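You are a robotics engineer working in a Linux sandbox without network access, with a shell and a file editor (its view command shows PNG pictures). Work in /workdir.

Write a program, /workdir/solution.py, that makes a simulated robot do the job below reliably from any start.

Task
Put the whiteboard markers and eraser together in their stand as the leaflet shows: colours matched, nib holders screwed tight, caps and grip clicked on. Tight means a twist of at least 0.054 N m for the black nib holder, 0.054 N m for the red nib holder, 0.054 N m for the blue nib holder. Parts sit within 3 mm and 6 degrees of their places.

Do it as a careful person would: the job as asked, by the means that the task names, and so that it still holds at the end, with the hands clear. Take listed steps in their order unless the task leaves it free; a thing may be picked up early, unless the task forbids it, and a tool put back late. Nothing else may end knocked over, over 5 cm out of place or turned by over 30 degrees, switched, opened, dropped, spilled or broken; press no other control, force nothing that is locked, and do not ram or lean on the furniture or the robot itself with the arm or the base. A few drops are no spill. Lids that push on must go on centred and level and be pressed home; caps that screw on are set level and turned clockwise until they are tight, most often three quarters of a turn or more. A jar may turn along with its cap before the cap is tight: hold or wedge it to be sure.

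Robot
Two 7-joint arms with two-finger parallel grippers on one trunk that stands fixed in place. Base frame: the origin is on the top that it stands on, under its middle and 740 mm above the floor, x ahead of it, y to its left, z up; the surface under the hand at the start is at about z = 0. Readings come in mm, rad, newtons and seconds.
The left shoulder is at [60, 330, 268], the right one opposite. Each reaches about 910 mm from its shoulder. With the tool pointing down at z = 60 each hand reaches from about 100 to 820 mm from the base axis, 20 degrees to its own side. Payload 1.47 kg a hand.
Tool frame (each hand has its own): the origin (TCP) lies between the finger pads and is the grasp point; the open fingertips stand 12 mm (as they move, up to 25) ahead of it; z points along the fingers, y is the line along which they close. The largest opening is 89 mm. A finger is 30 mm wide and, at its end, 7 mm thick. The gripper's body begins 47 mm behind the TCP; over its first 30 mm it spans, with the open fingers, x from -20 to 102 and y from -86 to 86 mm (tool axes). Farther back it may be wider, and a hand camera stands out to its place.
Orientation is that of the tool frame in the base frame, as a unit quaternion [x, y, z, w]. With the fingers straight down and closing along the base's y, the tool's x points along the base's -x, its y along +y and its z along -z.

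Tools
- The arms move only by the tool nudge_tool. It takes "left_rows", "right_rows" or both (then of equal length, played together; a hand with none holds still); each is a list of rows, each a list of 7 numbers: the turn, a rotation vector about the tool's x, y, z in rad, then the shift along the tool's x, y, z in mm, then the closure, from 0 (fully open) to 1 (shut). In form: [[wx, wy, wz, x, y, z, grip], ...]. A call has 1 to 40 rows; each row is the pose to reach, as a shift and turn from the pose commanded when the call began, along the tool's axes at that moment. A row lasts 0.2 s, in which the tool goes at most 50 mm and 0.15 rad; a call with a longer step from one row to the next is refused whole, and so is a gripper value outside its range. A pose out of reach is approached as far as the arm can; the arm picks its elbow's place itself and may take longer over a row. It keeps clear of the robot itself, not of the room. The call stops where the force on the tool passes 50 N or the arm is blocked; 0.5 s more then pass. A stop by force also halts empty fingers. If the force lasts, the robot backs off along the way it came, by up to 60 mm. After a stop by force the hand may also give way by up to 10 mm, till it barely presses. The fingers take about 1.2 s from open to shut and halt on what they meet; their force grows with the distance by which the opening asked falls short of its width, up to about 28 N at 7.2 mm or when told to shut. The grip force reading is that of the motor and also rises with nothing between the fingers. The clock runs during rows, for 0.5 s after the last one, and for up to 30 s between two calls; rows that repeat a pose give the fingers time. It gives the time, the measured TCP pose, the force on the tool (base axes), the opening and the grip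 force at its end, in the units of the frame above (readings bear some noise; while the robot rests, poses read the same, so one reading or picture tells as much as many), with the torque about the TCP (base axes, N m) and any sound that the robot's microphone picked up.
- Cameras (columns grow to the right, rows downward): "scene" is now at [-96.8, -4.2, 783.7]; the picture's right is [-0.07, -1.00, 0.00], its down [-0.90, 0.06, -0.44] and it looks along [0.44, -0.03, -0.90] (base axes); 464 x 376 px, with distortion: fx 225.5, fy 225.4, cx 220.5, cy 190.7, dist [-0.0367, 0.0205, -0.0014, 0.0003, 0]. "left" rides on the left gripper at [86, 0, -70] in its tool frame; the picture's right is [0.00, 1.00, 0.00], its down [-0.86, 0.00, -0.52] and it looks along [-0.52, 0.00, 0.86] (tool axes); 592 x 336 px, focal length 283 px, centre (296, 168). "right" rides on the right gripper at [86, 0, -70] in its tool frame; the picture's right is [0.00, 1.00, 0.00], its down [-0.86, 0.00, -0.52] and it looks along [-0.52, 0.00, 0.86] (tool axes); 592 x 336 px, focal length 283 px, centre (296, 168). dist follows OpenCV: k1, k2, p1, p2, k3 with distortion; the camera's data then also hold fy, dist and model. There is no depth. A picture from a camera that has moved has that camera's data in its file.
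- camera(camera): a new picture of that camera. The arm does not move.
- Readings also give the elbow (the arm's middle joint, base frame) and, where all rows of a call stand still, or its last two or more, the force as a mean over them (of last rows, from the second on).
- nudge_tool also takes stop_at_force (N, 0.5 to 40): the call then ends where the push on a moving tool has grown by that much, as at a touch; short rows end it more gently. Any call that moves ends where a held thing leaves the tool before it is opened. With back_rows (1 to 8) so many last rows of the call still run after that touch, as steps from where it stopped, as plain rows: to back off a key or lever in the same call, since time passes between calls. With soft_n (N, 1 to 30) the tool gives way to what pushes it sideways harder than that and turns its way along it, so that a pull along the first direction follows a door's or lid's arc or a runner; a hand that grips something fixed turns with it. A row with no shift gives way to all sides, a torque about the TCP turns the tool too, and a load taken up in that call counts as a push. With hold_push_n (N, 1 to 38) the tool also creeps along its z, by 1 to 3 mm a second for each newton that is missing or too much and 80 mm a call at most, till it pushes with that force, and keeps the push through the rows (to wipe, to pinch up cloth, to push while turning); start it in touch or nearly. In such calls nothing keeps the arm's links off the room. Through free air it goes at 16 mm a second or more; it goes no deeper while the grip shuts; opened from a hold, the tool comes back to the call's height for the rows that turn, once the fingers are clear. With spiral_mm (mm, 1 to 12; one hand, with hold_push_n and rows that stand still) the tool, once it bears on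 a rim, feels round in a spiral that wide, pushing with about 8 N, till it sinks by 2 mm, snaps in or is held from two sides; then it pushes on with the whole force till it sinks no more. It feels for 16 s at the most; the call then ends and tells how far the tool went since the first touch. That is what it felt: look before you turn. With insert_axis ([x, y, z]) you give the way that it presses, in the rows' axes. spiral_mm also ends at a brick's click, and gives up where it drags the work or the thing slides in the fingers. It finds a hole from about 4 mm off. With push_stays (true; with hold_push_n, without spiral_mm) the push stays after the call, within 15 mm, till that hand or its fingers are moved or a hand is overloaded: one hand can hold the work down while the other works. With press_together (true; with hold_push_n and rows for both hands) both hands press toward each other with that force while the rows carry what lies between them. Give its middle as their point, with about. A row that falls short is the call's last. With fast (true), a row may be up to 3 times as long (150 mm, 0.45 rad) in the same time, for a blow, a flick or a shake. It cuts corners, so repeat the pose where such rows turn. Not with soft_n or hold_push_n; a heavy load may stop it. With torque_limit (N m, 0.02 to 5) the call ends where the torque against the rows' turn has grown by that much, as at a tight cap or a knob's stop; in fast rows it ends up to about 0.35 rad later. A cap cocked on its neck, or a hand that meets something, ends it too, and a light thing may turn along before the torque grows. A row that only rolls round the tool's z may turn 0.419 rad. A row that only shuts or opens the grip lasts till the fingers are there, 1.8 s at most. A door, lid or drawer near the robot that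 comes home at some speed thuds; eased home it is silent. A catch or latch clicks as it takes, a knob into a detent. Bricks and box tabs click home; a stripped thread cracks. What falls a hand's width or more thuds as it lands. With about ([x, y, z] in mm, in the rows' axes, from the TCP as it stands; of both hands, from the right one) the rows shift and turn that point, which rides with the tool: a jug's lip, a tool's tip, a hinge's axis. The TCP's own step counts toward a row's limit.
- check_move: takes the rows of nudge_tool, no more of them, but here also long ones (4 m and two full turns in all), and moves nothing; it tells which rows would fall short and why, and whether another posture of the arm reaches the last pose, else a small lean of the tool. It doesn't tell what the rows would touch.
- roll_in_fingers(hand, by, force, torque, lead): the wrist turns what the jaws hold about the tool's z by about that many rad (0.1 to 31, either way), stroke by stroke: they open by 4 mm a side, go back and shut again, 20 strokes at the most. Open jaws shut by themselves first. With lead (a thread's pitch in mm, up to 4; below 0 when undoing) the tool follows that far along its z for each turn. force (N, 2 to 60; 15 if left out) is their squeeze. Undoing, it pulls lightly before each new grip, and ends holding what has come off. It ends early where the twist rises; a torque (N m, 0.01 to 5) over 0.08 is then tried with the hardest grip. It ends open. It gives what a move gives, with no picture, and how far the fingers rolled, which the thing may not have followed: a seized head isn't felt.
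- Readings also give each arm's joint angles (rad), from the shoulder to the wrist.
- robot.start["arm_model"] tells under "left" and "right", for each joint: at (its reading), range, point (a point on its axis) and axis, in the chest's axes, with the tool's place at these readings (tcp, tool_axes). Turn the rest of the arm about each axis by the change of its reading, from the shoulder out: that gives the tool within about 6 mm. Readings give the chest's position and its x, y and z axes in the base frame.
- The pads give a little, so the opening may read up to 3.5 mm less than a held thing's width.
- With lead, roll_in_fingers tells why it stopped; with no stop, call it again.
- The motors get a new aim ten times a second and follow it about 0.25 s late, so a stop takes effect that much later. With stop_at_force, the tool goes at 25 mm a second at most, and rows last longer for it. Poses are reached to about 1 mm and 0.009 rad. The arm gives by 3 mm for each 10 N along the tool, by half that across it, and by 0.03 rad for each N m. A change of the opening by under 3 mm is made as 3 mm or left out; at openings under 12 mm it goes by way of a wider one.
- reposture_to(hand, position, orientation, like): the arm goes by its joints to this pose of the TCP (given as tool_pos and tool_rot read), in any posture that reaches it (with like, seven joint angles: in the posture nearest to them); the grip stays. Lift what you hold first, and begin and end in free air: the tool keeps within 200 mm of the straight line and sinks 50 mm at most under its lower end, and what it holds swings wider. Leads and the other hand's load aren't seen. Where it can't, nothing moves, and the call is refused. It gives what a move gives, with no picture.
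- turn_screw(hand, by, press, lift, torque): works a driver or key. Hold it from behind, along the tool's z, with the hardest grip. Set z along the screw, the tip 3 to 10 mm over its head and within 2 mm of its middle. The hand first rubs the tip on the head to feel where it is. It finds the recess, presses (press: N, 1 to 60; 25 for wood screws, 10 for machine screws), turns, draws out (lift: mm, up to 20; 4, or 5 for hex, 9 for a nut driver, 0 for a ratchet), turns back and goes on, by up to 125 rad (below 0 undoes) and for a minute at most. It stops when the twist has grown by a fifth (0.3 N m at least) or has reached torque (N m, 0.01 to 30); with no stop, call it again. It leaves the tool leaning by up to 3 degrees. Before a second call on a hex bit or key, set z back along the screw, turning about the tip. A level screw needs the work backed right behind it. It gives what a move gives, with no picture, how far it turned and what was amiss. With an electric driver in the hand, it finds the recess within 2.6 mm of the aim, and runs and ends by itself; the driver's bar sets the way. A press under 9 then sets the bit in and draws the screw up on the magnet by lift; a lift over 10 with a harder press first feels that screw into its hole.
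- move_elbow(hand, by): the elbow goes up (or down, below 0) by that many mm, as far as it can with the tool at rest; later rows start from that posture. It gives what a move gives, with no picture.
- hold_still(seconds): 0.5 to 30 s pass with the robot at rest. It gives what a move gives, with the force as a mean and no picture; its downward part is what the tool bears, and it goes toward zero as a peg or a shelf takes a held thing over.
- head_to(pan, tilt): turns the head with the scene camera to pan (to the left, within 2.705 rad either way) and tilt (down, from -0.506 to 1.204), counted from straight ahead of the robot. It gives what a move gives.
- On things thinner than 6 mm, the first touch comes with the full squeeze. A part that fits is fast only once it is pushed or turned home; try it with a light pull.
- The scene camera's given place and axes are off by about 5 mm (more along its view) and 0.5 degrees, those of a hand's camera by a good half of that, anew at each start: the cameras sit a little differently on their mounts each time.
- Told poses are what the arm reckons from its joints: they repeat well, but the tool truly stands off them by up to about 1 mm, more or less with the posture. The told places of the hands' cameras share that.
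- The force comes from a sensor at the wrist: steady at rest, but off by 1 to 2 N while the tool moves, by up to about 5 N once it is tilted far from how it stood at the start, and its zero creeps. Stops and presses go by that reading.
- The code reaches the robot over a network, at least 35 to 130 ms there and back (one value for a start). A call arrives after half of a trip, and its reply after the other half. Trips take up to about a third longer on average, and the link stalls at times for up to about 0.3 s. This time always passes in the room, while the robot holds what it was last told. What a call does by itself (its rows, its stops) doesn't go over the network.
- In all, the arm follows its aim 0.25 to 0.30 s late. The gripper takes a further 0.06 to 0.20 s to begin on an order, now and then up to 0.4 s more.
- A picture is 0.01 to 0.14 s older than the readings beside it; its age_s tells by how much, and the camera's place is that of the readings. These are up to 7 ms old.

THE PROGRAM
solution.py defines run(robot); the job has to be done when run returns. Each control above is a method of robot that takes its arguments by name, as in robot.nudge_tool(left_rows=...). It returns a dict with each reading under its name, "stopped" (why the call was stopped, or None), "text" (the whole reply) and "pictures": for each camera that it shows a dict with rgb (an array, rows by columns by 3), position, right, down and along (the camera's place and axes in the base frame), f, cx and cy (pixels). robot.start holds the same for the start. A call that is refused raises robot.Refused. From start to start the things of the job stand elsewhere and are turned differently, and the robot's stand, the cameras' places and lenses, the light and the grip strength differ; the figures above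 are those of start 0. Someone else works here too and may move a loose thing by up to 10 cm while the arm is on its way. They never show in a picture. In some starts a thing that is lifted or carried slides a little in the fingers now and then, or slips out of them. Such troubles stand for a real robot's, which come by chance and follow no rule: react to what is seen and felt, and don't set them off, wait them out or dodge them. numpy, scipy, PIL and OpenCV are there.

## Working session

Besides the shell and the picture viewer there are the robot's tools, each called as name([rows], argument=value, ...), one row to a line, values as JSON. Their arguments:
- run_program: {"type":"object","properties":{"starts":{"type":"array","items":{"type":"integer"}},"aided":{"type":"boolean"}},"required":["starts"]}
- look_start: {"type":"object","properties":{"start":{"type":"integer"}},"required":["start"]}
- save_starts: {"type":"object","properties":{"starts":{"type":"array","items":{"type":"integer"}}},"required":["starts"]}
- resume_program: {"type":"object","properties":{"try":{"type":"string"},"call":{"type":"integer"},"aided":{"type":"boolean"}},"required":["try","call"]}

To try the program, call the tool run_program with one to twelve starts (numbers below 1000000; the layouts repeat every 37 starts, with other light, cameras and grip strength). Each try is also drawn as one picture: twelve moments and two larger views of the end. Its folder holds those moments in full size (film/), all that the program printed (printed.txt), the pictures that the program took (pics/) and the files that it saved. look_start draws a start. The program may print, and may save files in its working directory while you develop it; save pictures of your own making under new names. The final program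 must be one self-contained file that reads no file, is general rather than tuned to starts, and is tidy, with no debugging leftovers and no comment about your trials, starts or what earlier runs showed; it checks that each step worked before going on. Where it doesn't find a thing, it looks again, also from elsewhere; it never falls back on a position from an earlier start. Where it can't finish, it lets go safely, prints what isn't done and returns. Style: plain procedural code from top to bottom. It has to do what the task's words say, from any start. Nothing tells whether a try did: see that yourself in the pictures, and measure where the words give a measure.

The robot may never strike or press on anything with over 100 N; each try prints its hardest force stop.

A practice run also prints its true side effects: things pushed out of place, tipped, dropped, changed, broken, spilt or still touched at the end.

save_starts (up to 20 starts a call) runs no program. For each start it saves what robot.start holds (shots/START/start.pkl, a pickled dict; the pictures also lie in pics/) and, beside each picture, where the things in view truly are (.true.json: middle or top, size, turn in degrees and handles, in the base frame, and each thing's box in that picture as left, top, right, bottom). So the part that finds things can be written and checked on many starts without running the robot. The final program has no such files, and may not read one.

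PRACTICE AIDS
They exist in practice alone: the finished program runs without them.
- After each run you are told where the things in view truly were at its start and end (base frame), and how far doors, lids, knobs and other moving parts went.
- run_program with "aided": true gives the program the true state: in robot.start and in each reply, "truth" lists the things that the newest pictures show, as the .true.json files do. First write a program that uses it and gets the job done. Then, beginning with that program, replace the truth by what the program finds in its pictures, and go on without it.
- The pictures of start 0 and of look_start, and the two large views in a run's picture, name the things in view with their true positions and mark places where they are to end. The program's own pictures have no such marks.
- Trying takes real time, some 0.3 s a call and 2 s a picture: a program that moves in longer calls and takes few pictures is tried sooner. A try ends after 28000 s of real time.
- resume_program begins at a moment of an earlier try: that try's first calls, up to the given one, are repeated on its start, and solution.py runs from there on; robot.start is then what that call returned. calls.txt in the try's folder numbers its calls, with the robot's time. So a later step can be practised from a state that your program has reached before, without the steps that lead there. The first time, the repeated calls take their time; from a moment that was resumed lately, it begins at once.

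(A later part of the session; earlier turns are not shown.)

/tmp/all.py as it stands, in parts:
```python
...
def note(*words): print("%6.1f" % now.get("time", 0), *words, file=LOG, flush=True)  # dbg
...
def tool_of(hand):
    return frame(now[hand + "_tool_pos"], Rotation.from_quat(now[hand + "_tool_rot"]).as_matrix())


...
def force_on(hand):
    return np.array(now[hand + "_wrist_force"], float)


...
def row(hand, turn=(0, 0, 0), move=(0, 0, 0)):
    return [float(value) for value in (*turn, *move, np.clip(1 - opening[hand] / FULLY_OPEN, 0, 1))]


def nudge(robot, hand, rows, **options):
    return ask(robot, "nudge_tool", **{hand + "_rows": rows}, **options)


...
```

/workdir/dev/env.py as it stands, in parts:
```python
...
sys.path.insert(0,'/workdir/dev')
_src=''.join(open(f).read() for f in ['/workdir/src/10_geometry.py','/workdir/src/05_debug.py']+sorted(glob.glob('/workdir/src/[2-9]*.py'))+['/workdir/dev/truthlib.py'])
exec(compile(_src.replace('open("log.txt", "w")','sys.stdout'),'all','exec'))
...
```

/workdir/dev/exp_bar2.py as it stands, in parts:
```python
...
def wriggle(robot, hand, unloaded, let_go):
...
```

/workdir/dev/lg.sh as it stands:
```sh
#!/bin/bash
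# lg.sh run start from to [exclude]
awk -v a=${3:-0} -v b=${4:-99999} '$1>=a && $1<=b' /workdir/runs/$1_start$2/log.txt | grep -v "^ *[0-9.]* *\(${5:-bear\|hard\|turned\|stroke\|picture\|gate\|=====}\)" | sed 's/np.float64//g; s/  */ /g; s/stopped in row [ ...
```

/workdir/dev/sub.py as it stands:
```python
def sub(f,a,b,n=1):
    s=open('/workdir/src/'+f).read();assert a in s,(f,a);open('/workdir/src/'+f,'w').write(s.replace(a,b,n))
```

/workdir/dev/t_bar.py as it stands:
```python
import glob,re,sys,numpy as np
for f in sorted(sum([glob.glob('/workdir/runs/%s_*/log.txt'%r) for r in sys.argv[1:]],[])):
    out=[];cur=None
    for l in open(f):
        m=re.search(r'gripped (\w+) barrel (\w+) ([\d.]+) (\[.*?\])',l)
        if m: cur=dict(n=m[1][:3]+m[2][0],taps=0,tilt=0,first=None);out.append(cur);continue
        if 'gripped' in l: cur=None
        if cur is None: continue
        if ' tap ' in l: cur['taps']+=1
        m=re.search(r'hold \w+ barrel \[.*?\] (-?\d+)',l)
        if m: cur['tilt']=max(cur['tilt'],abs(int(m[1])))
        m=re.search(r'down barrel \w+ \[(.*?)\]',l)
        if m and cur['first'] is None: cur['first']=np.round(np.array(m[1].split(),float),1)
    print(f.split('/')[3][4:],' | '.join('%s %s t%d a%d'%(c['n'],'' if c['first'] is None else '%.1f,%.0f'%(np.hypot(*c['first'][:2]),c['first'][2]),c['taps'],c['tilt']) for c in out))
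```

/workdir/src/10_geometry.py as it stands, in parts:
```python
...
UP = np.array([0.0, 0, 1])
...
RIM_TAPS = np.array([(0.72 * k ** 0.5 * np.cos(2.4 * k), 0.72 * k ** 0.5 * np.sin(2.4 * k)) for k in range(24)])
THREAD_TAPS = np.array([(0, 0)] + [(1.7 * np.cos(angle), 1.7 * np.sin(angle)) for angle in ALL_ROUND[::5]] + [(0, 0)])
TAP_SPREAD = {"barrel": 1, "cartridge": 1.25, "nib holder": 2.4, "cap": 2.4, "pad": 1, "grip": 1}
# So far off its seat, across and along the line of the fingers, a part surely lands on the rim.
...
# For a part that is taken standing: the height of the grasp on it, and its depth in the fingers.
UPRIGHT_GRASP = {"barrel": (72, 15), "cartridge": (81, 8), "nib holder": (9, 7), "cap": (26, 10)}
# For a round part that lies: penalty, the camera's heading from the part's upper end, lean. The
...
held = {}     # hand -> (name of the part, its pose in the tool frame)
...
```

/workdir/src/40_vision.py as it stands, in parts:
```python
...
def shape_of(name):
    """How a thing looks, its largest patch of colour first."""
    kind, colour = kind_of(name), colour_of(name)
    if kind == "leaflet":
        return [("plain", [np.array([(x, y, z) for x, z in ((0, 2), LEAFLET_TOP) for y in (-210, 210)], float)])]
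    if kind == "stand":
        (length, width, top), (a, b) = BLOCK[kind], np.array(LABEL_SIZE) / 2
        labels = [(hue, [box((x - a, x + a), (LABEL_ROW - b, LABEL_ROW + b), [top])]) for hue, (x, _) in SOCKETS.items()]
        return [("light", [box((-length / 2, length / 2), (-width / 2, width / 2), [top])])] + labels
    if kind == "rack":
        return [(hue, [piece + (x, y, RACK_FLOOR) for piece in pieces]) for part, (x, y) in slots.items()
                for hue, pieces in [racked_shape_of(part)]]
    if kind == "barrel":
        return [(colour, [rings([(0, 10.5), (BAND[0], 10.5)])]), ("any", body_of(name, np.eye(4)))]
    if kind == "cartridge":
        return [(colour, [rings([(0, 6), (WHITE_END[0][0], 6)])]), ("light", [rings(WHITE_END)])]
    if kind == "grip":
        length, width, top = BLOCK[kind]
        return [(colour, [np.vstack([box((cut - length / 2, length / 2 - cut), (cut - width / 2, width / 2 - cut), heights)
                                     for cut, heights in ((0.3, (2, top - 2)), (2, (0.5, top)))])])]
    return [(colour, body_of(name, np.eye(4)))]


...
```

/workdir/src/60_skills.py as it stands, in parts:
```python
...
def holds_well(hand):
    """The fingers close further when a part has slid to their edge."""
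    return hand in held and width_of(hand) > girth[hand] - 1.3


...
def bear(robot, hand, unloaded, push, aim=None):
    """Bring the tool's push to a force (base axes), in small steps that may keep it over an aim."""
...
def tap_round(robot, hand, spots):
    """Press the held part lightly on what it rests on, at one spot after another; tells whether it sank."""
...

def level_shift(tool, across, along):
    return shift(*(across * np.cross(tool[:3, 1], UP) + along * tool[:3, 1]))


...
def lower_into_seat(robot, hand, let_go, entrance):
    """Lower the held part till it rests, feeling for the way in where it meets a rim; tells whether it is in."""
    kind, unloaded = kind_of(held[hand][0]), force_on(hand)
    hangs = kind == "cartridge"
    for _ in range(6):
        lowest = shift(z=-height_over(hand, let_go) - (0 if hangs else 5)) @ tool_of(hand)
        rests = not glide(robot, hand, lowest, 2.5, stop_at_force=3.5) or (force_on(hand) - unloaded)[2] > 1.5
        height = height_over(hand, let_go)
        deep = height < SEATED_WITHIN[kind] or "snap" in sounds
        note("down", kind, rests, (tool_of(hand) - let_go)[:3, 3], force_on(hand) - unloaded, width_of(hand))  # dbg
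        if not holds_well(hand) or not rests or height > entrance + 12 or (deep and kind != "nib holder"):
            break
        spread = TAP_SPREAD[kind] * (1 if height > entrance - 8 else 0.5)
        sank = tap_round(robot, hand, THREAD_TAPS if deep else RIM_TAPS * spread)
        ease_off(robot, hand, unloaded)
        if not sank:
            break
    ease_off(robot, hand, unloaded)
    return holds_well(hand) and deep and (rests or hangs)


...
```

```bash
cd /workdir
python3 - <<'EOF'
exec(open('/workdir/dev/sub.py').read())
sub('10_geometry.py','UPRIGHT_GRASP = {"barrel": (72, 15)','UPRIGHT_GRASP = {"barrel": (62, 24)')
sub('10_geometry.py','TAP_SPREAD = {"barrel": 1, "cartridge"','TAP_SPREAD = {"cartridge"')
sub('60_skills.py','''def level_shift(tool''','''def wriggle(robot, hand, unloaded):
    """Feel for a barrel's socket in a spiral, and twist the barrel where it sticks; tells whether it sank."""
    grasp, sunk = held[hand][1], tool_of(hand)[2, 3] - 7
    nudge(robot, hand, [row(hand)] * 2, hold_push_n=6, spiral_mm=4, insert_axis=(-grasp[:3, 2]).tolist())
    for turn in (0.3, -0.3, -0.3, 0.3):
        note("   tap", "%.1f" % (tool_of(hand)[2, 3] - sunk - 7), tool_of(hand)[:2, 3], force_on(hand))  # dbg
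        if not holds_well(hand) or tool_of(hand)[2, 3] < sunk:
            break
        bear(robot, hand, unloaded, -5 * UP)
        nudge(robot, hand, [row(hand, turn * k / 3 * grasp[:3, 2]) for k in (1, 2, 3)], about=grasp[:3, 3].tolist())
    return tool_of(hand)[2, 3] < sunk


def level_shift(tool''')
sub('60_skills.py','''        spread = TAP_SPREAD[kind] * (1 if height > entrance - 8 else 0.5)
        sank = tap_round(robot, hand, THREAD_TAPS if deep else RIM_TAPS * spread)
''','''        if kind == "barrel":
            sank = wriggle(robot, hand, unloaded)
        else:
            spread = TAP_SPREAD[kind] * (1 if height > entrance - 8 else 0.5)
            sank = tap_round(robot, hand, THREAD_TAPS if deep else RIM_TAPS * spread)
''')
EOF
sed -i "s/(\\\\w+) barrel (/(\\\\w+) '+K+' (/; s/hold \\\\w+ barrel /hold \\\\w+ '+K+r' /; s/down barrel /down '+K+r' /" dev/t_bar.py; sed -i '1a import os; K=os.environ.get("K","barrel")' dev/t_bar.py; sed -i "s/'+K+' (/'+K+r' (/" dev/t_bar.py; K=cartridge python3 dev/t_bar.py 033 030;  K="nib holder" python3 dev/t_bar.py 033 030; K="cap" python3 dev/t_bar.py 033 030
```

```text
start38 blar 0.4,-1 t0 a0 | redr 0.6,-0 t0 a0 | blur 0.4,0 t0 a0
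start41 blal 0.4,-0 t0 a0 | redl 0.6,70 t6 a0 | blul 1.3,-1 t0 a0
start43 blal 0.9,0 t0 a0 | redl 0.7,0 t0 a0 | blul 1.0,-0 t0 a0
start44 blar 0.7,-0 t0 a0 | redl 0.8,0 t0 a0 | blur 0.4,-1 t0 a0
start46 blar 0.4,70 t4 a0 | redl  t0 a5 | redl 0.3,1 t0 a0 | blul 0.2,0 t0 a0
start47 blar 0.5,-1 t0 a0 | redl 0.3,-0 t0 a0 | blul 0.3,-0 t0 a1
start48 blal 1.0,0 t0 a0 | redl 0.8,0 t0 a0 | blul 1.0,-0 t0 a1
start49 blal 0.7,-0 t0 a0 | redl 0.6,0 t0 a0 | blul 0.5,-0 t0 a0
start51 blal 0.9,0 t0 a0 | redl 0.1,-0 t0 a0 | blul 0.6,70 t7 a0
start52 blal 0.2,-0 t0 a0 | redl 0.7,70 t16 a0 | blul 1.1,70 t5 a0
start55 blal 0.8,0 t0 a0 | redl 1.1,-0 t0 a0 | blul 0.8,-0 t0 a0
start56 blal 0.6,-0 t0 a0 | redl 1.2,70 t9 a0 | blul 0.6,70 t4 a0
start57 blal 0.7,-0 t0 a0 | redl 0.4,-0 t0 a0 | blul 0.4,70 t2 a0
start58 blal 0.7,-0 t0 a0 | redl 0.4,0 t0 a0 | blul 0.5,0 t0 a0
start59 blar 0.5,0 t0 a0 | blul 0.7,-0 t0 a0
start62 blal 0.9,-1 t0 a0 | redl 0.9,70 t3 a0 | blul 1.3,70 t19 a0
start38 blal  t0 a0 | redr  t0 a0 | redr 0.7,0 t6 a4 | blul 0.5,-0 t6 a1 | blal  t0 a0 | blar  t0 a0 | blar  t0 a5 | blar 0.8,1 t11 a0
start41 blar 0.9,1 t12 a0 | redr 0.5,-0 t6 a0 | blur 0.6,1 t6 a0
start43 blal  t0 a0 | blal 1.3,1 t11 a1 | redr 0.5,-0 t6 a1 | blul 0.4,-1 t6 a0
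start44 blal 0.5,-0 t6 a0 | redl  t0 a0 | redr 0.9,1 t6 a0 | blul 0.3,-0 t6 a0
start46 blar 0.9,-0 t6 a1 | redl 0.9,2 t10 a0 | blul 0.1,-0 t6 a0
start47 blar 0.6,1 t6 a0 | redr 1.0,2 t11 a7 | blur 0.7,-0 t6 a0
start48 blar 0.8,-0 t6 a0 | redl 0.7,10 t28 a98 | blul 0.3,-0 t6 a2
start49 blal 0.8,1 t12 a1 | redl 0.9,1 t10 a0 | blul 0.4,2 t7 a6
start51 blal 1.0,1 t12 a0 | redr 0.8,-1 t6 a0 | blur 0.8,0 t6 a0
start52 blar 0.8,-0 t6 a0 | redl 0.3,1 t7 a0 | blur 0.4,2 t11 a5
start55 blar 0.9,1 t6 a0 | redr 0.9,0 t6 a1 | blur 1.1,-1 t6 a0
start56 blar 0.1,0 t6 a0 | redr 0.4,1 t8 a0 | blur  t0 a0 | blur 0.6,0 t6 a0
start57 blal 1.2,6 t14 a0 | blal 1.0,6 t19 a0 | redr 0.4,-0 t6 a0 | blur 0.4,-0 t6 a0
start58 blal 0.9,-0 t6 a0 | redl 0.7,1 t10 a0 | blur 0.4,-1 t6 a0
start59 blar 0.1,-0 t6 a0 | blur 0.3,0 t6 a1
start62 blar 0.9,1 t6 a0 | redl 0.6,1 t6 a0 | blul 0.8,1 t8 a0
start38 blar 0.8,-1 t0 a0 | blur  t0 a0 | blul 0.7,1 t0 a0
start41 blar 0.6,-1 t0 a0 | redr 0.8,-2 t0 a0 | blul 0.9,-2 t0 a0
start43 blal 0.4,2 t0 a0 | redl 0.4,0 t0 a0 | blur 0.4,-0 t0 a0
start44 blal 0.2,-1 t0 a0 | redr 0.7,-4 t0 a1 | blur 0.3,-1 t0 a0
start46 blal 0.2,-0 t0 a0 | redr  t0 a0 | redl 0.4,-0 t0 a0 | blur 1.0,1 t0 a0
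start47 blar 0.9,-1 t0 a0 | redl 0.6,1 t0 a0 | blur 1.0,-4 t0 a1
start48 blar 0.2,2 t0 a0 | blul 0.8,2 t0 a0
start49 blal 0.4,-1 t0 a0 | redl 0.8,-0 t0 a0 | blul 0.4,-0 t0 a0
start51 blar  t0 a0 | blar 1.0,-3 t0 a0 | redr 1.3,-1 t0 a0 | blur 0.8,-2 t0 a1
start52 blar 0.6,2 t0 a0 | redr 0.4,18 t2 a0 | blul  t0 a0 | blur 0.5,-0 t0 a0
start55 blar 0.5,0 t0 a0 | redr 0.5,1 t0 a0 | blur 0.8,1 t0 a0
start56 blar  t0 a0 | blar 0.2,1 t0 a0 | redr 0.8,15 t11 a1 | blul 0.6,-2 t0 a0
start57 blar 1.3,-3 t0 a0 | redr  t0 a0 | redr 0.3,13 t31 a2 | redr 0.4,-3 t0 a0 | blur 0.5,-5 t16 a1 | blur 0.7,-4 t0 a1
start58 blar 0.1,0 t0 a0 | redr 0.7,-1 t0 a0 | blur 0.4,-1 t0 a0
start59 blal 0.3,0 t0 a0 | blur 1.1,1 t0 a0
start62 blal 0.7,-2 t0 a0 | redl 0.3,-3 t0 a0 | blur 0.4,-4 t0 a1
```

```bash
cd /workdir; grep -n "red barrel" runs/033_start59/log.txt | grep -v " hold " | cut -c1-150 | head -40; W=140 dev/lg.sh 033 59 500 99999 'bear\|hard\|turned\|stroke\|picture\|gate\|tap\|hold' | head -60
```

```text
53:  72.1 ===== red barrel
54:  72.1 plan red barrel left (0.0, np.float64(0.52), np.float64(0.46))
58:  83.4 gripped red barrel left 21.3 [-0.58 -0.67  0.4 ] [-0.3 -0.6 -0.2]
457: 410.6    shown red barrel 0.03
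458: 410.6 NOT IN PLACE red barrel
459: 410.6 find 1 red barrel spot [275. 150.  10.] doubt 1671
463: 416.4    shown red barrel 0.00
467: 416.4 find 1 red barrel spot [150. 175.  10.] doubt 1569
472: 435.9 find 1 red barrel spot [325. -50.  10.] doubt 1496
475: 439.7    shown red barrel 0.00
477: 439.7 find 1 red barrel spot [125. 425.  10.] doubt 1359
481: 454.0 find 1 red barrel spot [175. 225.  10.] doubt 1177
485: 465.4 find 1 red barrel spot [275. 200.  10.] doubt 1135
489: 479.5    noted red barrel ['[ 1.6 -2.  -0.5]'] r 324 
490: 479.5 plan red barrel None (0.0, np.float64(0.52), np.float64(0.46))
492: 499.1    tracked red barrel 0.5595854922279793 0.5482954545454546
493: 499.1    noted red barrel ['[-0.2 -0.8 -0.5]'] r 148 
494: 506.8 gripped red barrel right 38.5 [-2.26  4.89 10.05] [-5.   1.  12.7]
497: 507.9 LOST red barrel [441.4 230.8  52.2]
498: 507.9 find 1 red barrel spot [400. 200.  10.] doubt 1669
503: 520.8 find 1 red barrel spot [525. 250.  10.] doubt 1576
504: 520.8 find 1 red barrel spot [500. 475.  10.] doubt 1570
506: 526.5 find 1 red barrel spot [500.  25.  10.] doubt 1466
509: 542.7 find 1 red barrel spot [200. 375.  10.] doubt 1267
513: 548.0 find 1 red barrel spot [500. 200.  10.] doubt 1102
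514: 548.0 find 1 red barrel spot [450. 225.  10.] doubt 1101
518: 551.7 find 1 red barrel spot [550. 300.  10.] doubt 1091
519: 551.7 find 1 red barrel spot [100.  75.  10.] doubt 1085
525: 563.9 find 1 red barrel spot [675. 325.  10.] doubt 961
526: 563.9 find 1 red barrel spot [450. 175.  10.] doubt 959
530: 577.9 find 1 red barrel spot [550. 350.  10.] doubt 954
534: 587.0 find 1 red barrel spot [525. 150.  10.] doubt 927
535: 587.0 find 1 red barrel spot [500. 300.  10.] doubt 925
536: 587.0 find 1 red barrel spot [250. 250.  10.] doubt 922
540: 596.4 find 1 red barrel spot [500. 100.  10.] doubt 902
541: 596.4 find 1 red barrel spot [700. 250.  10.] doubt 897
543: 603.2 find 1 red barrel spot [ 625. -250.   10.] doubt 871
545: 614.4 find 1 red barrel spot [175. 200.  10.] doubt 666
549: 629.6 find 1 red barrel spot [425. 600.  10.] doubt 631
553: 638.1 find 1 red barrel spot [500. 350.  10.] doubt 566
 506.8 gripped red barrel right 38.5 [-2.26 4.89 10.05] [-5. 1. 12.7]
 507.9 *  (right hand): the held thing left the tool []
 507.9 LOST red barrel [441.4 230.8 52.2]
 507.9 find 1 red barrel spot [400. 200. 10.] doubt 1669
 520.8 follow stand [1.6 0.18] 0.4 sup 0.96 agr 1.00 sight 0.53 r 306 steep 0.61
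 520.8 follow rack [-0.86 -1.15] -0.4 sup 1.00 agr 1.00 sight 0.15 r 423 steep 0.46
 520.8 noted red nib holder ['[1.2 0.1 0.1]'] r 265 
 520.8 find 1 red barrel spot [525. 250. 10.] doubt 1576
   (+2)
 542.7 follow stand [0.13 4.53] -0.5 sup 0.97 agr 0.99 sight 0.31 r 559 steep 0.52
 542.7 find 1 red barrel spot [200. 375. 10.] doubt 1267
 548.0 follow stand [2.55 0.61] -0.4 sup 0.96 agr 1.00 sight 0.62 r 514 steep 0.57
 548.0 follow rack [ 0.48 -0.04] 0.0 sup 0.88 agr 1.00 sight 0.99 r 319 steep 0.93
 548.0 find 1 red barrel spot [500. 200. 10.] doubt 1102
   (+1)
 551.7 follow stand [-0.01 -0.53] -0.3 sup 1.00 agr 1.00 sight 0.58 r 468 steep 0.76
 551.7 follow rack [-1.2 -1.3] -0.7 sup 1.00 agr 1.00 sight 0.09 r 490 steep 0.74
 551.7 find 1 red barrel spot [550. 300. 10.] doubt 1091
   (+1)
 563.9 follow stand [-1.57 2.09] -0.4 sup 0.99 agr 1.00 sight 0.95 r 315 steep 0.92
 563.9 follow rack [-2.27 1.01] 0.0 sup 1.00 agr 1.00 sight 0.13 r 462 steep 0.64
 563.9 noted red nib holder ['[2.3 1.7 0.1]'] r 317 
 563.9 noted black nib holder ['[2.8 1.3 0.1]'] r 374 
 563.9 find 1 red barrel spot [675. 325. 10.] doubt 961
   (+1)
 577.9 follow stand [ 0.99 -2.01] 0.2 sup 1.00 agr 1.00 sight 0.83 r 424 steep 0.84
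 577.9 follow rack [-1.5 -0.84] -0.5 sup 1.00 agr 1.00 sight 0.15 r 514 steep 0.70
 577.9 find 1 red barrel spot [550. 350. 10.] doubt 954
 587.0 follow stand [ 4.44 -2.32] -0.0 sup 0.89 agr 1.00 sight 0.30 r 609 steep 0.25
 587.0 follow rack [-1.05 0.01] -0.1 sup 0.62 agr 0.71 sight 0.28 r 335 steep 0.48
 587.0 find 1 red barrel spot [525. 150. 10.] doubt 927
   (+2)
 596.4 follow stand [ 2.17 -1.24] 0.1 sup 0.96 agr 0.97 sight 0.59 r 374 steep 0.41
 596.4 follow rack [-0.25 0.5 ] 0.2 sup 0.78 agr 0.82 sight 0.56 r 210 steep 0.76
 596.4 find 1 red barrel spot [500. 100. 10.] doubt 902
   (+3)
 629.6 follow stand [ 1.45 -1.72] 0.0 sup 0.99 agr 1.00 sight 0.94 r 355 steep 0.82
 629.6 follow rack [-1.69 -0.38] -0.4 sup 1.00 agr 1.00 sight 0.29 r 577 steep 0.52
 629.6 find 1 red barrel spot [425. 600. 10.] doubt 631
 638.1 follow stand [ 4.51 -4.66] 0.4 sup 0.94 agr 1.00 sight 0.10 r 664 steep 0.53
 638.1 follow rack [ 0.24 -1.94] -0.0 sup 1.00 agr 1.00 sight 0.53 r 447 steep 0.81
 638.1 find 1 red barrel spot [500. 350. 10.] doubt 566
   (+1)
 642.9 follow stand [ 1.81 -2.09] 0.1 sup 0.98 agr 1.00 sight 0.96 r 364 steep 0.80
 642.9 follow rack [-0.86 -1.17] -0.5 sup 0.89 agr 0.80 sight 0.49 r 560 steep 0.53
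 642.9 find 1 red barrel spot [200. 250. 10.] doubt 556
 647.2 follow stand [ 2.36 -1.51] -0.1 sup 0.98 agr 1.00 sight 0.53 r 451 steep 0.65
 647.2 follow rack [-0.06 -0.49] -0.2 sup 0.86 agr 1.00 sight 0.87 r 306 steep 0.97
 647.2 find 1 red barrel spot [550. 400. 10.] doubt 537
 651.9 follow stand [0.91 0.2 ] 0.4 sup 0.95 agr 1.00 sight 0.21 r 692 steep 0.42
 651.9 follow rack [-0.8 0.63] 0.2 sup 0.81 agr 1.00 sight 0.90 r 433 steep 0.68
 651.9 find 1 red barrel spot [275. 100. 10.] doubt 507
 657.7 follow stand [ 2.15 -1.51] -0.0 sup 0.99 agr 1.00 sight 0.86 r 410 steep 0.71
 657.7 follow rack [0.37 0.07] -0.0 sup 0.99 agr 1.00 sight 0.40 r 406 steep 0.73
 657.7 gone red cap [442.74 269.35 10.5 ]
 657.7 noted red cap ['[-0.3 -1.1 -0.5]'] r 563 
 657.7 find 1 red barrel spot [125. 325. 10.] doubt 503
 676.8 follow stand [ 0.36 -0.43] -0.0 sup 0.99 agr 0.99 sight 0.71 r 340 steep 0.85
 676.8 follow rack [-1.18 0.72] -0.1 sup 0.88 agr 0.83 sight 0.99 r 344 steep 0.86
 676.8 find 1 red barrel spot [100. 275. 10.] doubt 499
```

```bash
cd /workdir; sed -n 484,502p runs/033_start59/log.txt | cut -c1-150; cat dev/t_v.py | head -30; N=$(sed -n 484,497p runs/033_start59/log.txt | grep picture | awk '{print $3}' | tr '\n' ' '); echo $N
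```

```text
 465.4    follow rack [ 1.97 -1.49] 0.0 sup 0.88 agr 1.00 sight 0.44 r 558 steep 0.53
 465.4 find 1 red barrel spot [275. 200.  10.] doubt 1135
 479.5 picture 21 left
 479.5    follow stand [2.42 0.25] 0.2 sup 0.99 agr 1.00 sight 0.72 r 428 steep 0.68
 479.5    follow rack [ 0.49 -0.46] -0.1 sup 0.89 agr 1.00 sight 0.99 r 399 steep 0.74
 479.5    noted red barrel ['[ 1.6 -2.  -0.5]'] r 324 
 479.5 plan red barrel None (0.0, np.float64(0.52), np.float64(0.46))
 499.1 picture 22 right
 499.1    tracked red barrel 0.5595854922279793 0.5482954545454546
 499.1    noted red barrel ['[-0.2 -0.8 -0.5]'] r 148 
 506.8 gripped red barrel right 38.5 [-2.26  4.89 10.05] [-5.   1.  12.7]
 507.9   * nudge_tool stopped in row 2 (right hand): the held thing left the tool; the commanded pose is now the measured one []
 507.9       hold red barrel [ -0.26 -34.04  26.09] -0 w 0.0 nudge_tool
 507.9 LOST red barrel [441.4 230.8  52.2]
 507.9 find 1 red barrel spot [400. 200.  10.] doubt 1669
 520.8 picture 23 left
 520.8    follow stand [1.6  0.18] 0.4 sup 0.96 agr 1.00 sight 0.53 r 306 steep 0.61
 520.8    follow rack [-0.86 -1.15] -0.4 sup 1.00 agr 1.00 sight 0.15 r 423 steep 0.46
 520.8    noted red nib holder ['[1.2 0.1 0.1]'] r 265 
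# t_v.py run ids [scale] [cols] : picture with believed (yellow), truth (green) and refit (magenta) stand, plus believed parts
import sys
exec(open('/workdir/dev/env.py').read())
run=sys.argv[1]; ids=eval(sys.argv[2]); sc=float(sys.argv[3]) if len(sys.argv)>3 else 1; cols=int(sys.argv[4]) if len(sys.argv)>4 else 2
ims=[]
for i in ids:
    v,d,T=loadx(f'/workdir/runs/{run}/v{i:03d}.pkl')
    items=[]
    for n in things:
        if n not in('leaflet',) and not (n=='rack' and not racked): items.append((shape_of(n),things[n],(0,255,255)))
    for h,(n,g) in held.items(): items.append((shape_of(n),tool_of(h)@g,(255,255,0)))
    if 'stand' in things:
        p,s,a,si=match_holder(v,'stand',things['stand']); items.append((shape_of('stand'),p,(255,0,255)))
        if 'stand' in T: print(i,'believed-true',(inverse(T['stand'])@things['stand'])[:2,3],'fit-true',(inverse(T['stand'])@p)[:2,3],'%.2f %.2f %.2f'%(s,a,si))
    ims.append(show(v,items,sc))
sheet(ims,cols,labels=ids)
21 22
```

```bash
cd /workdir; python3 dev/t_v.py 033_start59 "[21,22,23,24]" 1.2 2
```

```text
21 believed-true [-1.29 -0.34] fit-true [ 1.12 -0.09] 0.99 1.00 0.72
22 believed-true [-1.29 -0.34] fit-true [-1.29 -0.34] 0.00 1.00 0.00
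23 believed-true [-1.29 -0.34] fit-true [ 0.3  -0.15] 0.96 1.00 0.53
24 believed-true [ 0.3  -0.15] fit-true [ 0.3  -0.15] 0.00 1.00 0.00
```

View /workdir/view/a.png

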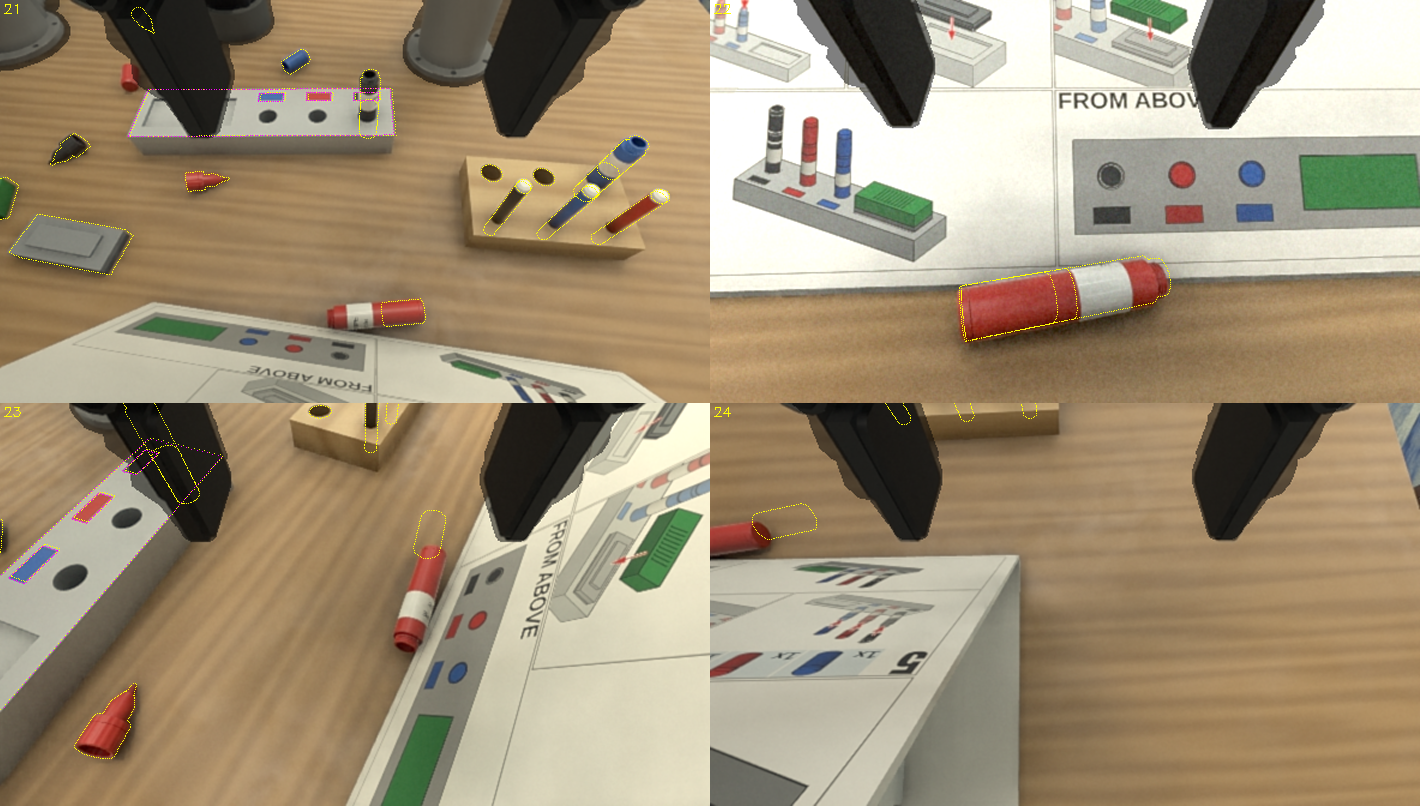

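```bash
cd /workdir; grep -H "LOST" runs/02[5-9]_*/log.txt runs/03[0-3]_*/log.txt | sed 's/runs.//; s/.log.txt//' | cut -c1-110; ls -d runs/02[5-9]_* runs/03[03]_* | wc -l; cat src/45_recognition.py
```

```text
026_start13:2751.8 LOST grip [320.   -9.7  44. ]
029_start33: 273.9 LOST blue cartridge [270.8 308.2 156.4]
030_start48: 627.7 LOST red nib holder [145.5  20.  110.6]
033_start59: 507.9 LOST red barrel [441.4 230.8  52.2]
37
# ------------------------------------------------------------------------------------ recognition

def lose_track(name, keep_in_rack=False):
    trust.pop(name, None)
    if name in things:
        last_seen[name] = things.pop(name)[:3, 3]
    if name in seated:
        seated.remove(name)
    if name in racked and not keep_in_rack:
        racked.remove(name)


def range_of(view, points):
    return np.linalg.norm(points - view["pose"][:3, 3], axis=-1)


def beside(view, names):
    """The pixels that show neither these things, nor the robot, nor what it holds."""
    pieces = [piece for name in names if name in things for piece in body_of(name)]
    pieces += [piece for hand, (name, grasp) in held.items() for piece in body_of(name, tool_of(hand) @ grasp)]
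    return view["seen"] * (1 - covered(view, pieces, 3))


def well_seen(view, cells):
    """Whether a small part on each of these spots of the table would have been found."""
    seen = beside(view, ["stand", "rack", "leaflet"] + seated + racked)
    around = [sample(seen, project(view, cells + offset)[None])[0] > 0.9 for offset in box((-12, 12), (-12, 12), [0])]
    return np.all(around, 0) & (range_of(view, cells) < FAR)


def is_bare(view, point):
    """Whether a picture shows nothing but wood round a spot of the table."""
    around = covered(view, [rings([(0, 55)], *point[:2])]) * beside(view, [])
    note("   bare", "%.3f" % ((around * (view["maps"]["wood"] < 0.2)).sum() / (around.sum() + 1)), around.sum())  # dbg
    return (around * (view["maps"]["wood"] < 0.2)).sum() <= 0.06 * around.sum()


def place_holder(name, pose):
    """Note where the stand or the rack is, and with it all that stands in it."""
    things[name] = pose
    for part in seated if name == "stand" else []:
        things[part] = seat_of(part) if part in done else waiting_pose_of(part)
    for part in racked if name == "rack" else []:
        things[part] = slot_of(part)


def template_of(name):
    """Points by which the stand or the rack is told from all else: colour, x, y, z, weight."""
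    top = BLOCK[name][2]
    if name == "stand":
        template = [(hue, x + dx, LABEL_ROW, top, 2) for hue, (x, _) in SOCKETS.items() for dx in (-8, 0, 8)]
        template += [("light", x, y, top, 0.7) for x in (-143, -91, -33, 25, 143) for y in (-30, 0, 30)]
        return template + [("wood", x, y, top, 0.4) for x in (-120, -40, 40, 120) for y in (-75, 75)]
    template = []
    for part, (x, y) in slots.items():
        if part not in racked:
            template += [("dark", x, y, top, 1)] + [("wood", x + dx, y, top, 0.25) for dx in (-20, 20)]
        elif kind_of(part) == "barrel":
            template += [("any", x, y, z, 0.6) for z in (55, 75, 90)] + [("wood", x + dx, y, 90, 0.5) for dx in (-26, 26)]
        else:
            template += [("light", x, y, 90, 2)] + [("wood", x + dx, y, 90, 0.5) for dx in (-20, 20)]
    return template


def match_holder(view, name, pose):
    """Fit the stand or the rack to a picture: its pose, how well its edges and its colours agree, the share in sight."""
    seen = beside(view, seated + (racked if name == "stand" else []))
    shapes = [shape_of(name)]
    if name == "stand":  # its sides may be lit as brightly as its top
        shapes.append([("plain", body_of(name, np.eye(4)))] + shapes[0][1:])
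    fits = [fit(view, shape, pose, pose, (10, 10, 0, 0, 0, 0.1), seen, (12, 8, 5, 3, 2, 2)) for shape in shapes]
    pose, support, sight = max(fits, key=lambda found: found[1])
    template = template_of(name)
    pixels = project(view, carry(pose, [point[1:4] for point in template]))[None]
    weights = sample(seen, pixels)[0] * [point[4] for point in template]
    evidence = [sample(view["maps"][point[0]], pixels)[0, i] for i, point in enumerate(template)]
    return pose, support, (weights @ evidence + 1) / (weights.sum() + 1), sight


def steepness(view, point):
    return (view["pose"][2, 3] - point[2]) / range_of(view, point)


def follow_holder(view, name):
    """Bring the place of the stand or the rack up to date, or give it up where the picture tells against it."""
    believed, top = things[name], carry(things[name], (0, 0, BLOCK[name][2]))
    pose, support, agreement, sight = match_holder(view, name, believed)
    change = (inverse(believed) @ pose)[:2, 3]  # dbg
    if sight > 0.05: note("   follow", name, change, "%.1f" % np.degrees(turn_between(believed, pose)[2]), "sup %.2f agr %.2f sight %.2f r %.0f steep %.2f" % (support, agreement, sight, range_of(view, top), steepness(view, top)))  # dbg
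    if sight < 0.2 or range_of(view, top) > FAR or steepness(view, top) < 0.3:
        return
    if support > 0.55 and agreement > 0.7:
        if range_of(view, top) < NEAR or distance(pose, believed) > 8:
            place_holder(name, pose)
    elif sight > 0.3 and (support < 0.3 or agreement < 0.6):
        note("lost", name)  # dbg
        for part in [name] + (racked if name == "rack" else []):
            lose_track(part, keep_in_rack=True)


def follow_leaflet(view):
    """Bring the leaflet's place up to date where a picture shows a good part of its edge from near by."""
    believed = things["leaflet"]
    foot = carry(believed, box([0], np.linspace(-1, 1, 5) * LEAFLET_WIDTH / 2, [0]))
    if range_of(view, foot).min() < NEAR:
        seen = beside(view, [name for name in things if name != "leaflet"])
        pose, support, sight = fit(view, shape_of("leaflet"), believed, believed, (6, 6, 0, 0, 0, 0.02), seen, (12, 8, 5, 3, 2))
        if support > 0.6 and sight > 0.08:
            things["leaflet"] = pose


def find_holders(views):
    """Search the pictures for the stand and the rack, as far as they are missing."""
    for name in missing_holders():
        masked = [dict(view, seen=beside(view, ["leaflet", "stand"])) for view in views]
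        score, rough = search(masked, template_of(name), 4, np.radians(np.arange(0, 360, 3)))
        matches = [match_holder(view, name, rough) for view in masked if score > 0.35]
        matches = [match for match in matches if match[1] > 0.55 and match[2] > 0.75 and match[3] > 0.45]
        note("search", name, "%.2f" % score, rough[:2, 3], [np.round(match[1:], 2) for match in matches])  # dbg
        if matches:
            place_holder(name, max(matches, key=lambda match: match[1] * match[3])[0])


def missing_holders():
    return [name for name in ("stand", "rack") if name not in things and (name == "stand" or racked)]


def sort_rack(view):
    """Tell which part stands in which slot: of a row, the red one looks reddest and the blue one bluest."""
    for part in racked:
        shaft = rings([(z, thickness_of(part) / 2 - 1) for z in ((68, 84) if kind_of(part) == "barrel" else (45, 80))])
        top = [carry(things[part], rings(WHITE_END))] if kind_of(part) == "cartridge" else []
        mine = covered(view, [carry(things[part], shaft)]) * (1 - covered(view, top, 2))
        mine *= beside(view, [other for other in racked if other != part])
        tints[slots[part]] = tints.get(slots[part], 1.0) + (view["rgb"] * mine[..., None]).sum((0, 1))
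    for kind in RACK_ROWS:
        parts = [part for part in racked if kind_of(part) == kind]
        places = [slots[part] for part in parts]
        likeness = [[np.log(tints[place]) @ TINT[colour_of(part)] for place in places] for part in parts]
        if parts:
            slots.update((parts[i], places[j]) for i, j in zip(*linear_sum_assignment(likeness, maximize=True)))
    place_holder("rack", things["rack"])


def top_of(name):
    return body_of(name)[0][1::2]


def free_sight(view):
    """The pixels in which a loose part may show: the table, the stand's and the rack's bare tops, colour on their sides."""
    pixels = np.stack(np.meshgrid(*map(np.arange, view["seen"].shape[::-1])), -1)
    seen = beside(view, ["stand", "rack"]) * over_table(on_level(view, pixels, 10), -10)
    for name in ("stand", "rack"):
        if name in things:
            marks = [carry(things[name], piece) for _, pieces in shape_of(name)[name == "stand":] for piece in pieces]
            marks += [carry(things[name], rings([(BLOCK[name][2], SOCKET_RADIUS)], *spot)) for spot in SOCKETS.values() if name == "stand"]
            faces = np.maximum(covered(view, [top_of(name)]), covered(view, body_of(name), 3) * view["vivid"])
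            seen = np.maximum(seen, faces * (1 - covered(view, marks, 3)))
    return seen * beside(view, ["leaflet"] + seated + racked)


def patch_of(view, name, pose):
    return covered(view, [carry(pose, piece) for piece in shape_of(name)[0][1]])


def overlap(patch, blob, seen):
    """How well a patch and a blob agree; the blob's half-sure pixels may lie inside the patch or outside."""
    return (patch * np.minimum(2 * blob, 1)).sum() / ((patch * seen).sum() + ((1 - patch) * ramp(blob, 0.5, 1)).sum() + 1)


def level_under(view, pixel):
    """The height of what a loose part that shows at a pixel would lie on."""
    for name in ("stand", "rack"):
        if name in things:
            spot = carry(inverse(things[name]), on_level(view, pixel, BLOCK[name][2] + 8))
            if (abs(spot[:2]) < np.array(BLOCK[name][:2]) / 2 - 2).all():
                return BLOCK[name][2]
    return 0.0


def centre_of(mask):
    moments = cv2.moments(mask)
    return np.array([moments["m10"], moments["m01"]]) / max(moments["m00"], 1e-6)


def explain(view, seen, blob, name):
    """The resting pose in which a part looks most like a blob, and how like: (score, pose)."""
    pixel = centre_of(blob)
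    level = level_under(view, pixel)
    height = level + thickness_of(name) / (2 if kind_of(name) in PROFILE else 5)
    point = on_level(view, pixel, height)
    if not 0.3 < blob.sum() / (patch_of(view, name, shift(z=level) @ lying(name, point, 0)).sum() + 1) < 3:
        return 0, None
    guesses = []
    headings = ALL_ROUND[:12] if kind_of(name) in ("cap", "pad", "grip") else ALL_ROUND
    for pose in [lying(name, point, heading) for heading in headings] + [standing(point)]:
        pose = shift(z=level) @ pose
        for _ in range(2):
            pose = shift(*(point - on_level(view, centre_of(patch_of(view, name, pose) * seen), height))) @ pose
        guesses.append((overlap(patch_of(view, name, pose), blob, seen), pose))
    found = [(0, None)]
    for likeness, pose in sorted(guesses, key=lambda guess: -guess[0])[:4]:
        if likeness > 0.5:
            pose, support, sight = fit_on_table(view, shape_of(name), pose, middle_of(name, pose), seen, (4, 3, 2, 2))
            found.append((overlap(patch_of(view, name, pose), blob, seen) * (0.5 + 0.5 * support) * (sight > 0.7), pose))
    return max(found, key=lambda guess: guess[0])


def sightings(view, seen, names):
    """Those loose parts, all of one colour, that a picture shows: name -> (pose, how well it is seen)."""
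    kernel, colour = np.ones((3, 3), np.uint8), view["maps"][colour_of(names[0])] * seen
    colour = cv2.morphologyEx(cv2.morphologyEx(colour, cv2.MORPH_OPEN, kernel), cv2.MORPH_CLOSE, kernel) * seen
    count, labels, boxes, centres = cv2.connectedComponentsWithStats((colour > 0.35).astype(np.uint8))
    blobs = []
    for label in np.flatnonzero(boxes[1:, 4] > 40) + 1:
        point, blob = on_level(view, centres[label], 10), np.pad(labels == label, 3).astype(np.uint8)
        rim = cv2.dilate(blob, kernel, iterations=2) - blob
        whole = np.pad(seen, 3)[rim > 0].mean()
        worth = ramp(whole, 0.5, 0.9) * min(NEAR / range_of(view, point), 1) * ramp(steepness(view, point), 0.1, 0.45)
        better_known = any(np.linalg.norm(middle_of(name) - point) < 30 and trust.get(name, 0) > worth
                           for name in names if name in things)
        if whole > 0.55 and range_of(view, point) < FAR + 40 and not better_known:
            blobs.append((colour * cv2.dilate(blob, kernel)[3:-3, 3:-3], worth))
    if not blobs:
        return {}
    options = [[explain(view, seen, blob, name) for blob, _ in blobs] for name in names]
    least = 0.7 if kind_of(names[0]) in BLOCK else 0.58
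    merits = np.array([[max(score - least, 0) for score, _ in row] for row in options])
    SCORES[0] = {names[i]: (merits[i, j] + least, merits[:, j] + least, blobs[j][1]) for i, j in zip(*linear_sum_assignment(merits, maximize=True))}  # dbg
    pairs = zip(*linear_sum_assignment(merits, maximize=True))
    return {names[i]: (options[i][j][1], blobs[j][1] * ramp(options[i][j][0], 0.45, 0.82)) for i, j in pairs if merits[i, j] > 0}


def end_for_end(name, pose):
    """The pose of a cap or a block that is turned round on its place."""
    return pose @ (spin(np.pi) if kind_of(name) in BLOCK else shift(z=length_of(name)) @ tip_over(np.pi) @ spin(np.pi))


def is_gone(view, seen, name, found):
    """Whether a picture shows the place of a loose part bare, or another part there."""
    patch, middle = patch_of(view, name, things[name]), middle_of(name)
    if any(worth >= trust.get(name, 0) and np.linalg.norm(middle_of(other, pose) - middle) < 14
           for other, (pose, worth) in found.items() if other != name):
        return True
    around = covered(view, body_of(name), 6)
    in_sight = (around * seen).sum() > 0.92 * around.sum() and around[1:-1, 1:-1].sum() == around.sum() > 100
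    return in_sight and range_of(view, middle) < FAR and (view["maps"][colour_of(name)] * around).sum() < 0.25 * patch.sum()


def note_parts(view, focus):
    """Bring the places of the loose parts up to date."""
    free, busy = free_sight(view), seated + racked + in_hands()
    tops = covered(view, [top_of(name) for name in ("stand", "rack") if name in things])
    for colour in ("plain", "green") + COLOURS[::-1]:
        names = [name for name in PARTS if colour_of(name) == colour and name not in busy]
        seen = free * beside(view, ["stand"]) if colour == "plain" else free
        found = sightings(view, seen, names) if names else {}
        for name in names:
            open_to = seen * (1 - tops) if name in things and middle_of(name)[2] < 30 else seen
            if name in things and is_gone(view, open_to, name, found):
                note("gone", name, things[name][:3, 3])  # dbg
                lose_track(name)
            if name in found and found[name][1] >= trust.get(name, 0):
                pose, trust[name] = found[name]
                note_part(view, name, pose)
            elif name == focus and name in things:
                pose, support, sight = fit_on_table(view, shape_of(name), things[name], middle_of(name), open_to)
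                note("   tracked", name, support, sight)  # dbg
                if support > 0.55 and sight > 0.4:
                    note_part(view, name, pose)
                elif sight > 0.6:
                    lose_track(name)
        free = free * (1 - covered(view, [piece for name in found for piece in body_of(name, found[name][0])], 2))


def note_part(view, name, pose):
    """Take a sighting for true; a cap's open end is the one that looks dark within."""
    axis = 0 if kind_of(name) in BLOCK else 2
    if name not in things or np.linalg.norm(middle_of(name, pose) - middle_of(name)) > 20:
        oriented.discard(name)
    elif kind_of(name) in ("cap", "pad", "grip") and pose[:3, axis] @ things[name][:3, axis] < 0:
        pose = end_for_end(name, pose)
    things[name] = pose
    away = range_of(view, middle_of(name))
    end_on = (middle_of(name) - view["pose"][:3, 3]) @ pose[:3, 2] / away
    if kind_of(name) == "cap" and abs(end_on) > 0.5 and away < NEAR and not is_upright(pose):
        facing, brightness = pose if end_on > 0 else end_for_end(name, pose), view["rgb"].sum(2)
        bore, inner, outer = (covered(view, [carry(facing, rings([(0, radius)]))]) > 0 for radius in (5, 7.5, 9.5))
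        if (outer > inner).sum() > 20 and bore.any() and view["seen"][outer].mean() > 0.9:
            shade = np.median(brightness[bore]) / np.median(brightness[outer > inner])
            SHADE[0] = shade, abs(end_on), facing; note("   shade", name, "%.2f %.2f" % (shade, end_on))  # dbg
            if not 0.5 < shade < 0.62:
                things[name] = facing if shade < 0.56 else end_for_end(name, facing)
                oriented.add(name)
    note("   noted", name, OFF(name), "r %.0f" % away, "oriented" * (name in oriented))  # dbg


def is_shown(view, name, pose):
    """Whether a picture shows the upper end of a part that stands at the pose; None if it can't tell."""
    kind, middle = kind_of(name), middle_of(name, pose)
    low = length_of(name) - (3 if kind == "cartridge" else 18)
    ends = [np.maximum(piece, (-99, -99, low)) * (0.8, 0.8, 1) for piece in body_of(name, np.eye(4)) if piece[:, 2].max() > low]
    patch = covered(view, [carry(pose, piece) for piece in ends])
    others = [other for other in seated + racked if other in things and other != name]
    in_front = [other for other in others if range_of(view, middle_of(other)) < range_of(view, middle)
                and np.linalg.norm((middle_of(other) - middle)[:2]) > 20]
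    alike = [other for other in others if colour_of(other) == colour_of(name) and kind != "cartridge"]
    seen = patch * beside(view, in_front + alike)
    if seen.sum() < max(0.4 * patch.sum(), 30) or range_of(view, middle) > NEAR or patch[1:-1, 1:-1].sum() < patch.sum():
        return None
    colour = view["maps"]["plain"] * (1 - view["maps"]["dark"]) if kind == "cartridge" else view["maps"][colour_of(name)]
    share = (seen * colour).sum() / seen.sum()
    note("   shown", name, "%.2f" % share)  # dbg
    return None if 0.35 < share < 0.65 else bool(share > 0.5)


def note_returns(view):
    """A part that went missing over its slot or its seat may have dropped in there."""
    for name in [name for name in PARTS if name in last_seen and name not in [*things, *racked, *in_hands()]]:
        homes = [(racked, slot_of(name))] if name in slots and "rack" in things else []
        if RESTS_ON[name] in done + ["stand"] and name != "pad":
            homes.append((seated, waiting_pose_of(name)))
        for company, pose in homes:
            if np.linalg.norm((last_seen[name] - pose[:3, 3])[:2]) < 40 and name not in things and is_shown(view, name, pose):
                note("returned", name, pose[:3, 3])  # dbg
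                company.append(name)
                things[name] = pose


def take_stock(views, focus=None):
    """Bring what is known of the things up to date with the last of these pictures."""
    for name in [name for name in ("stand", "rack") if name in things and (name == "stand" or racked)]:
        follow_holder(views[-1], name)
    find_holders(views)
    if "leaflet" in things:
        follow_leaflet(views[-1])
    if racked and "rack" in things:
        sort_rack(views[-1])
    if not missing_holders():
        note_returns(views[-1])
        note_parts(views[-1], focus)
```

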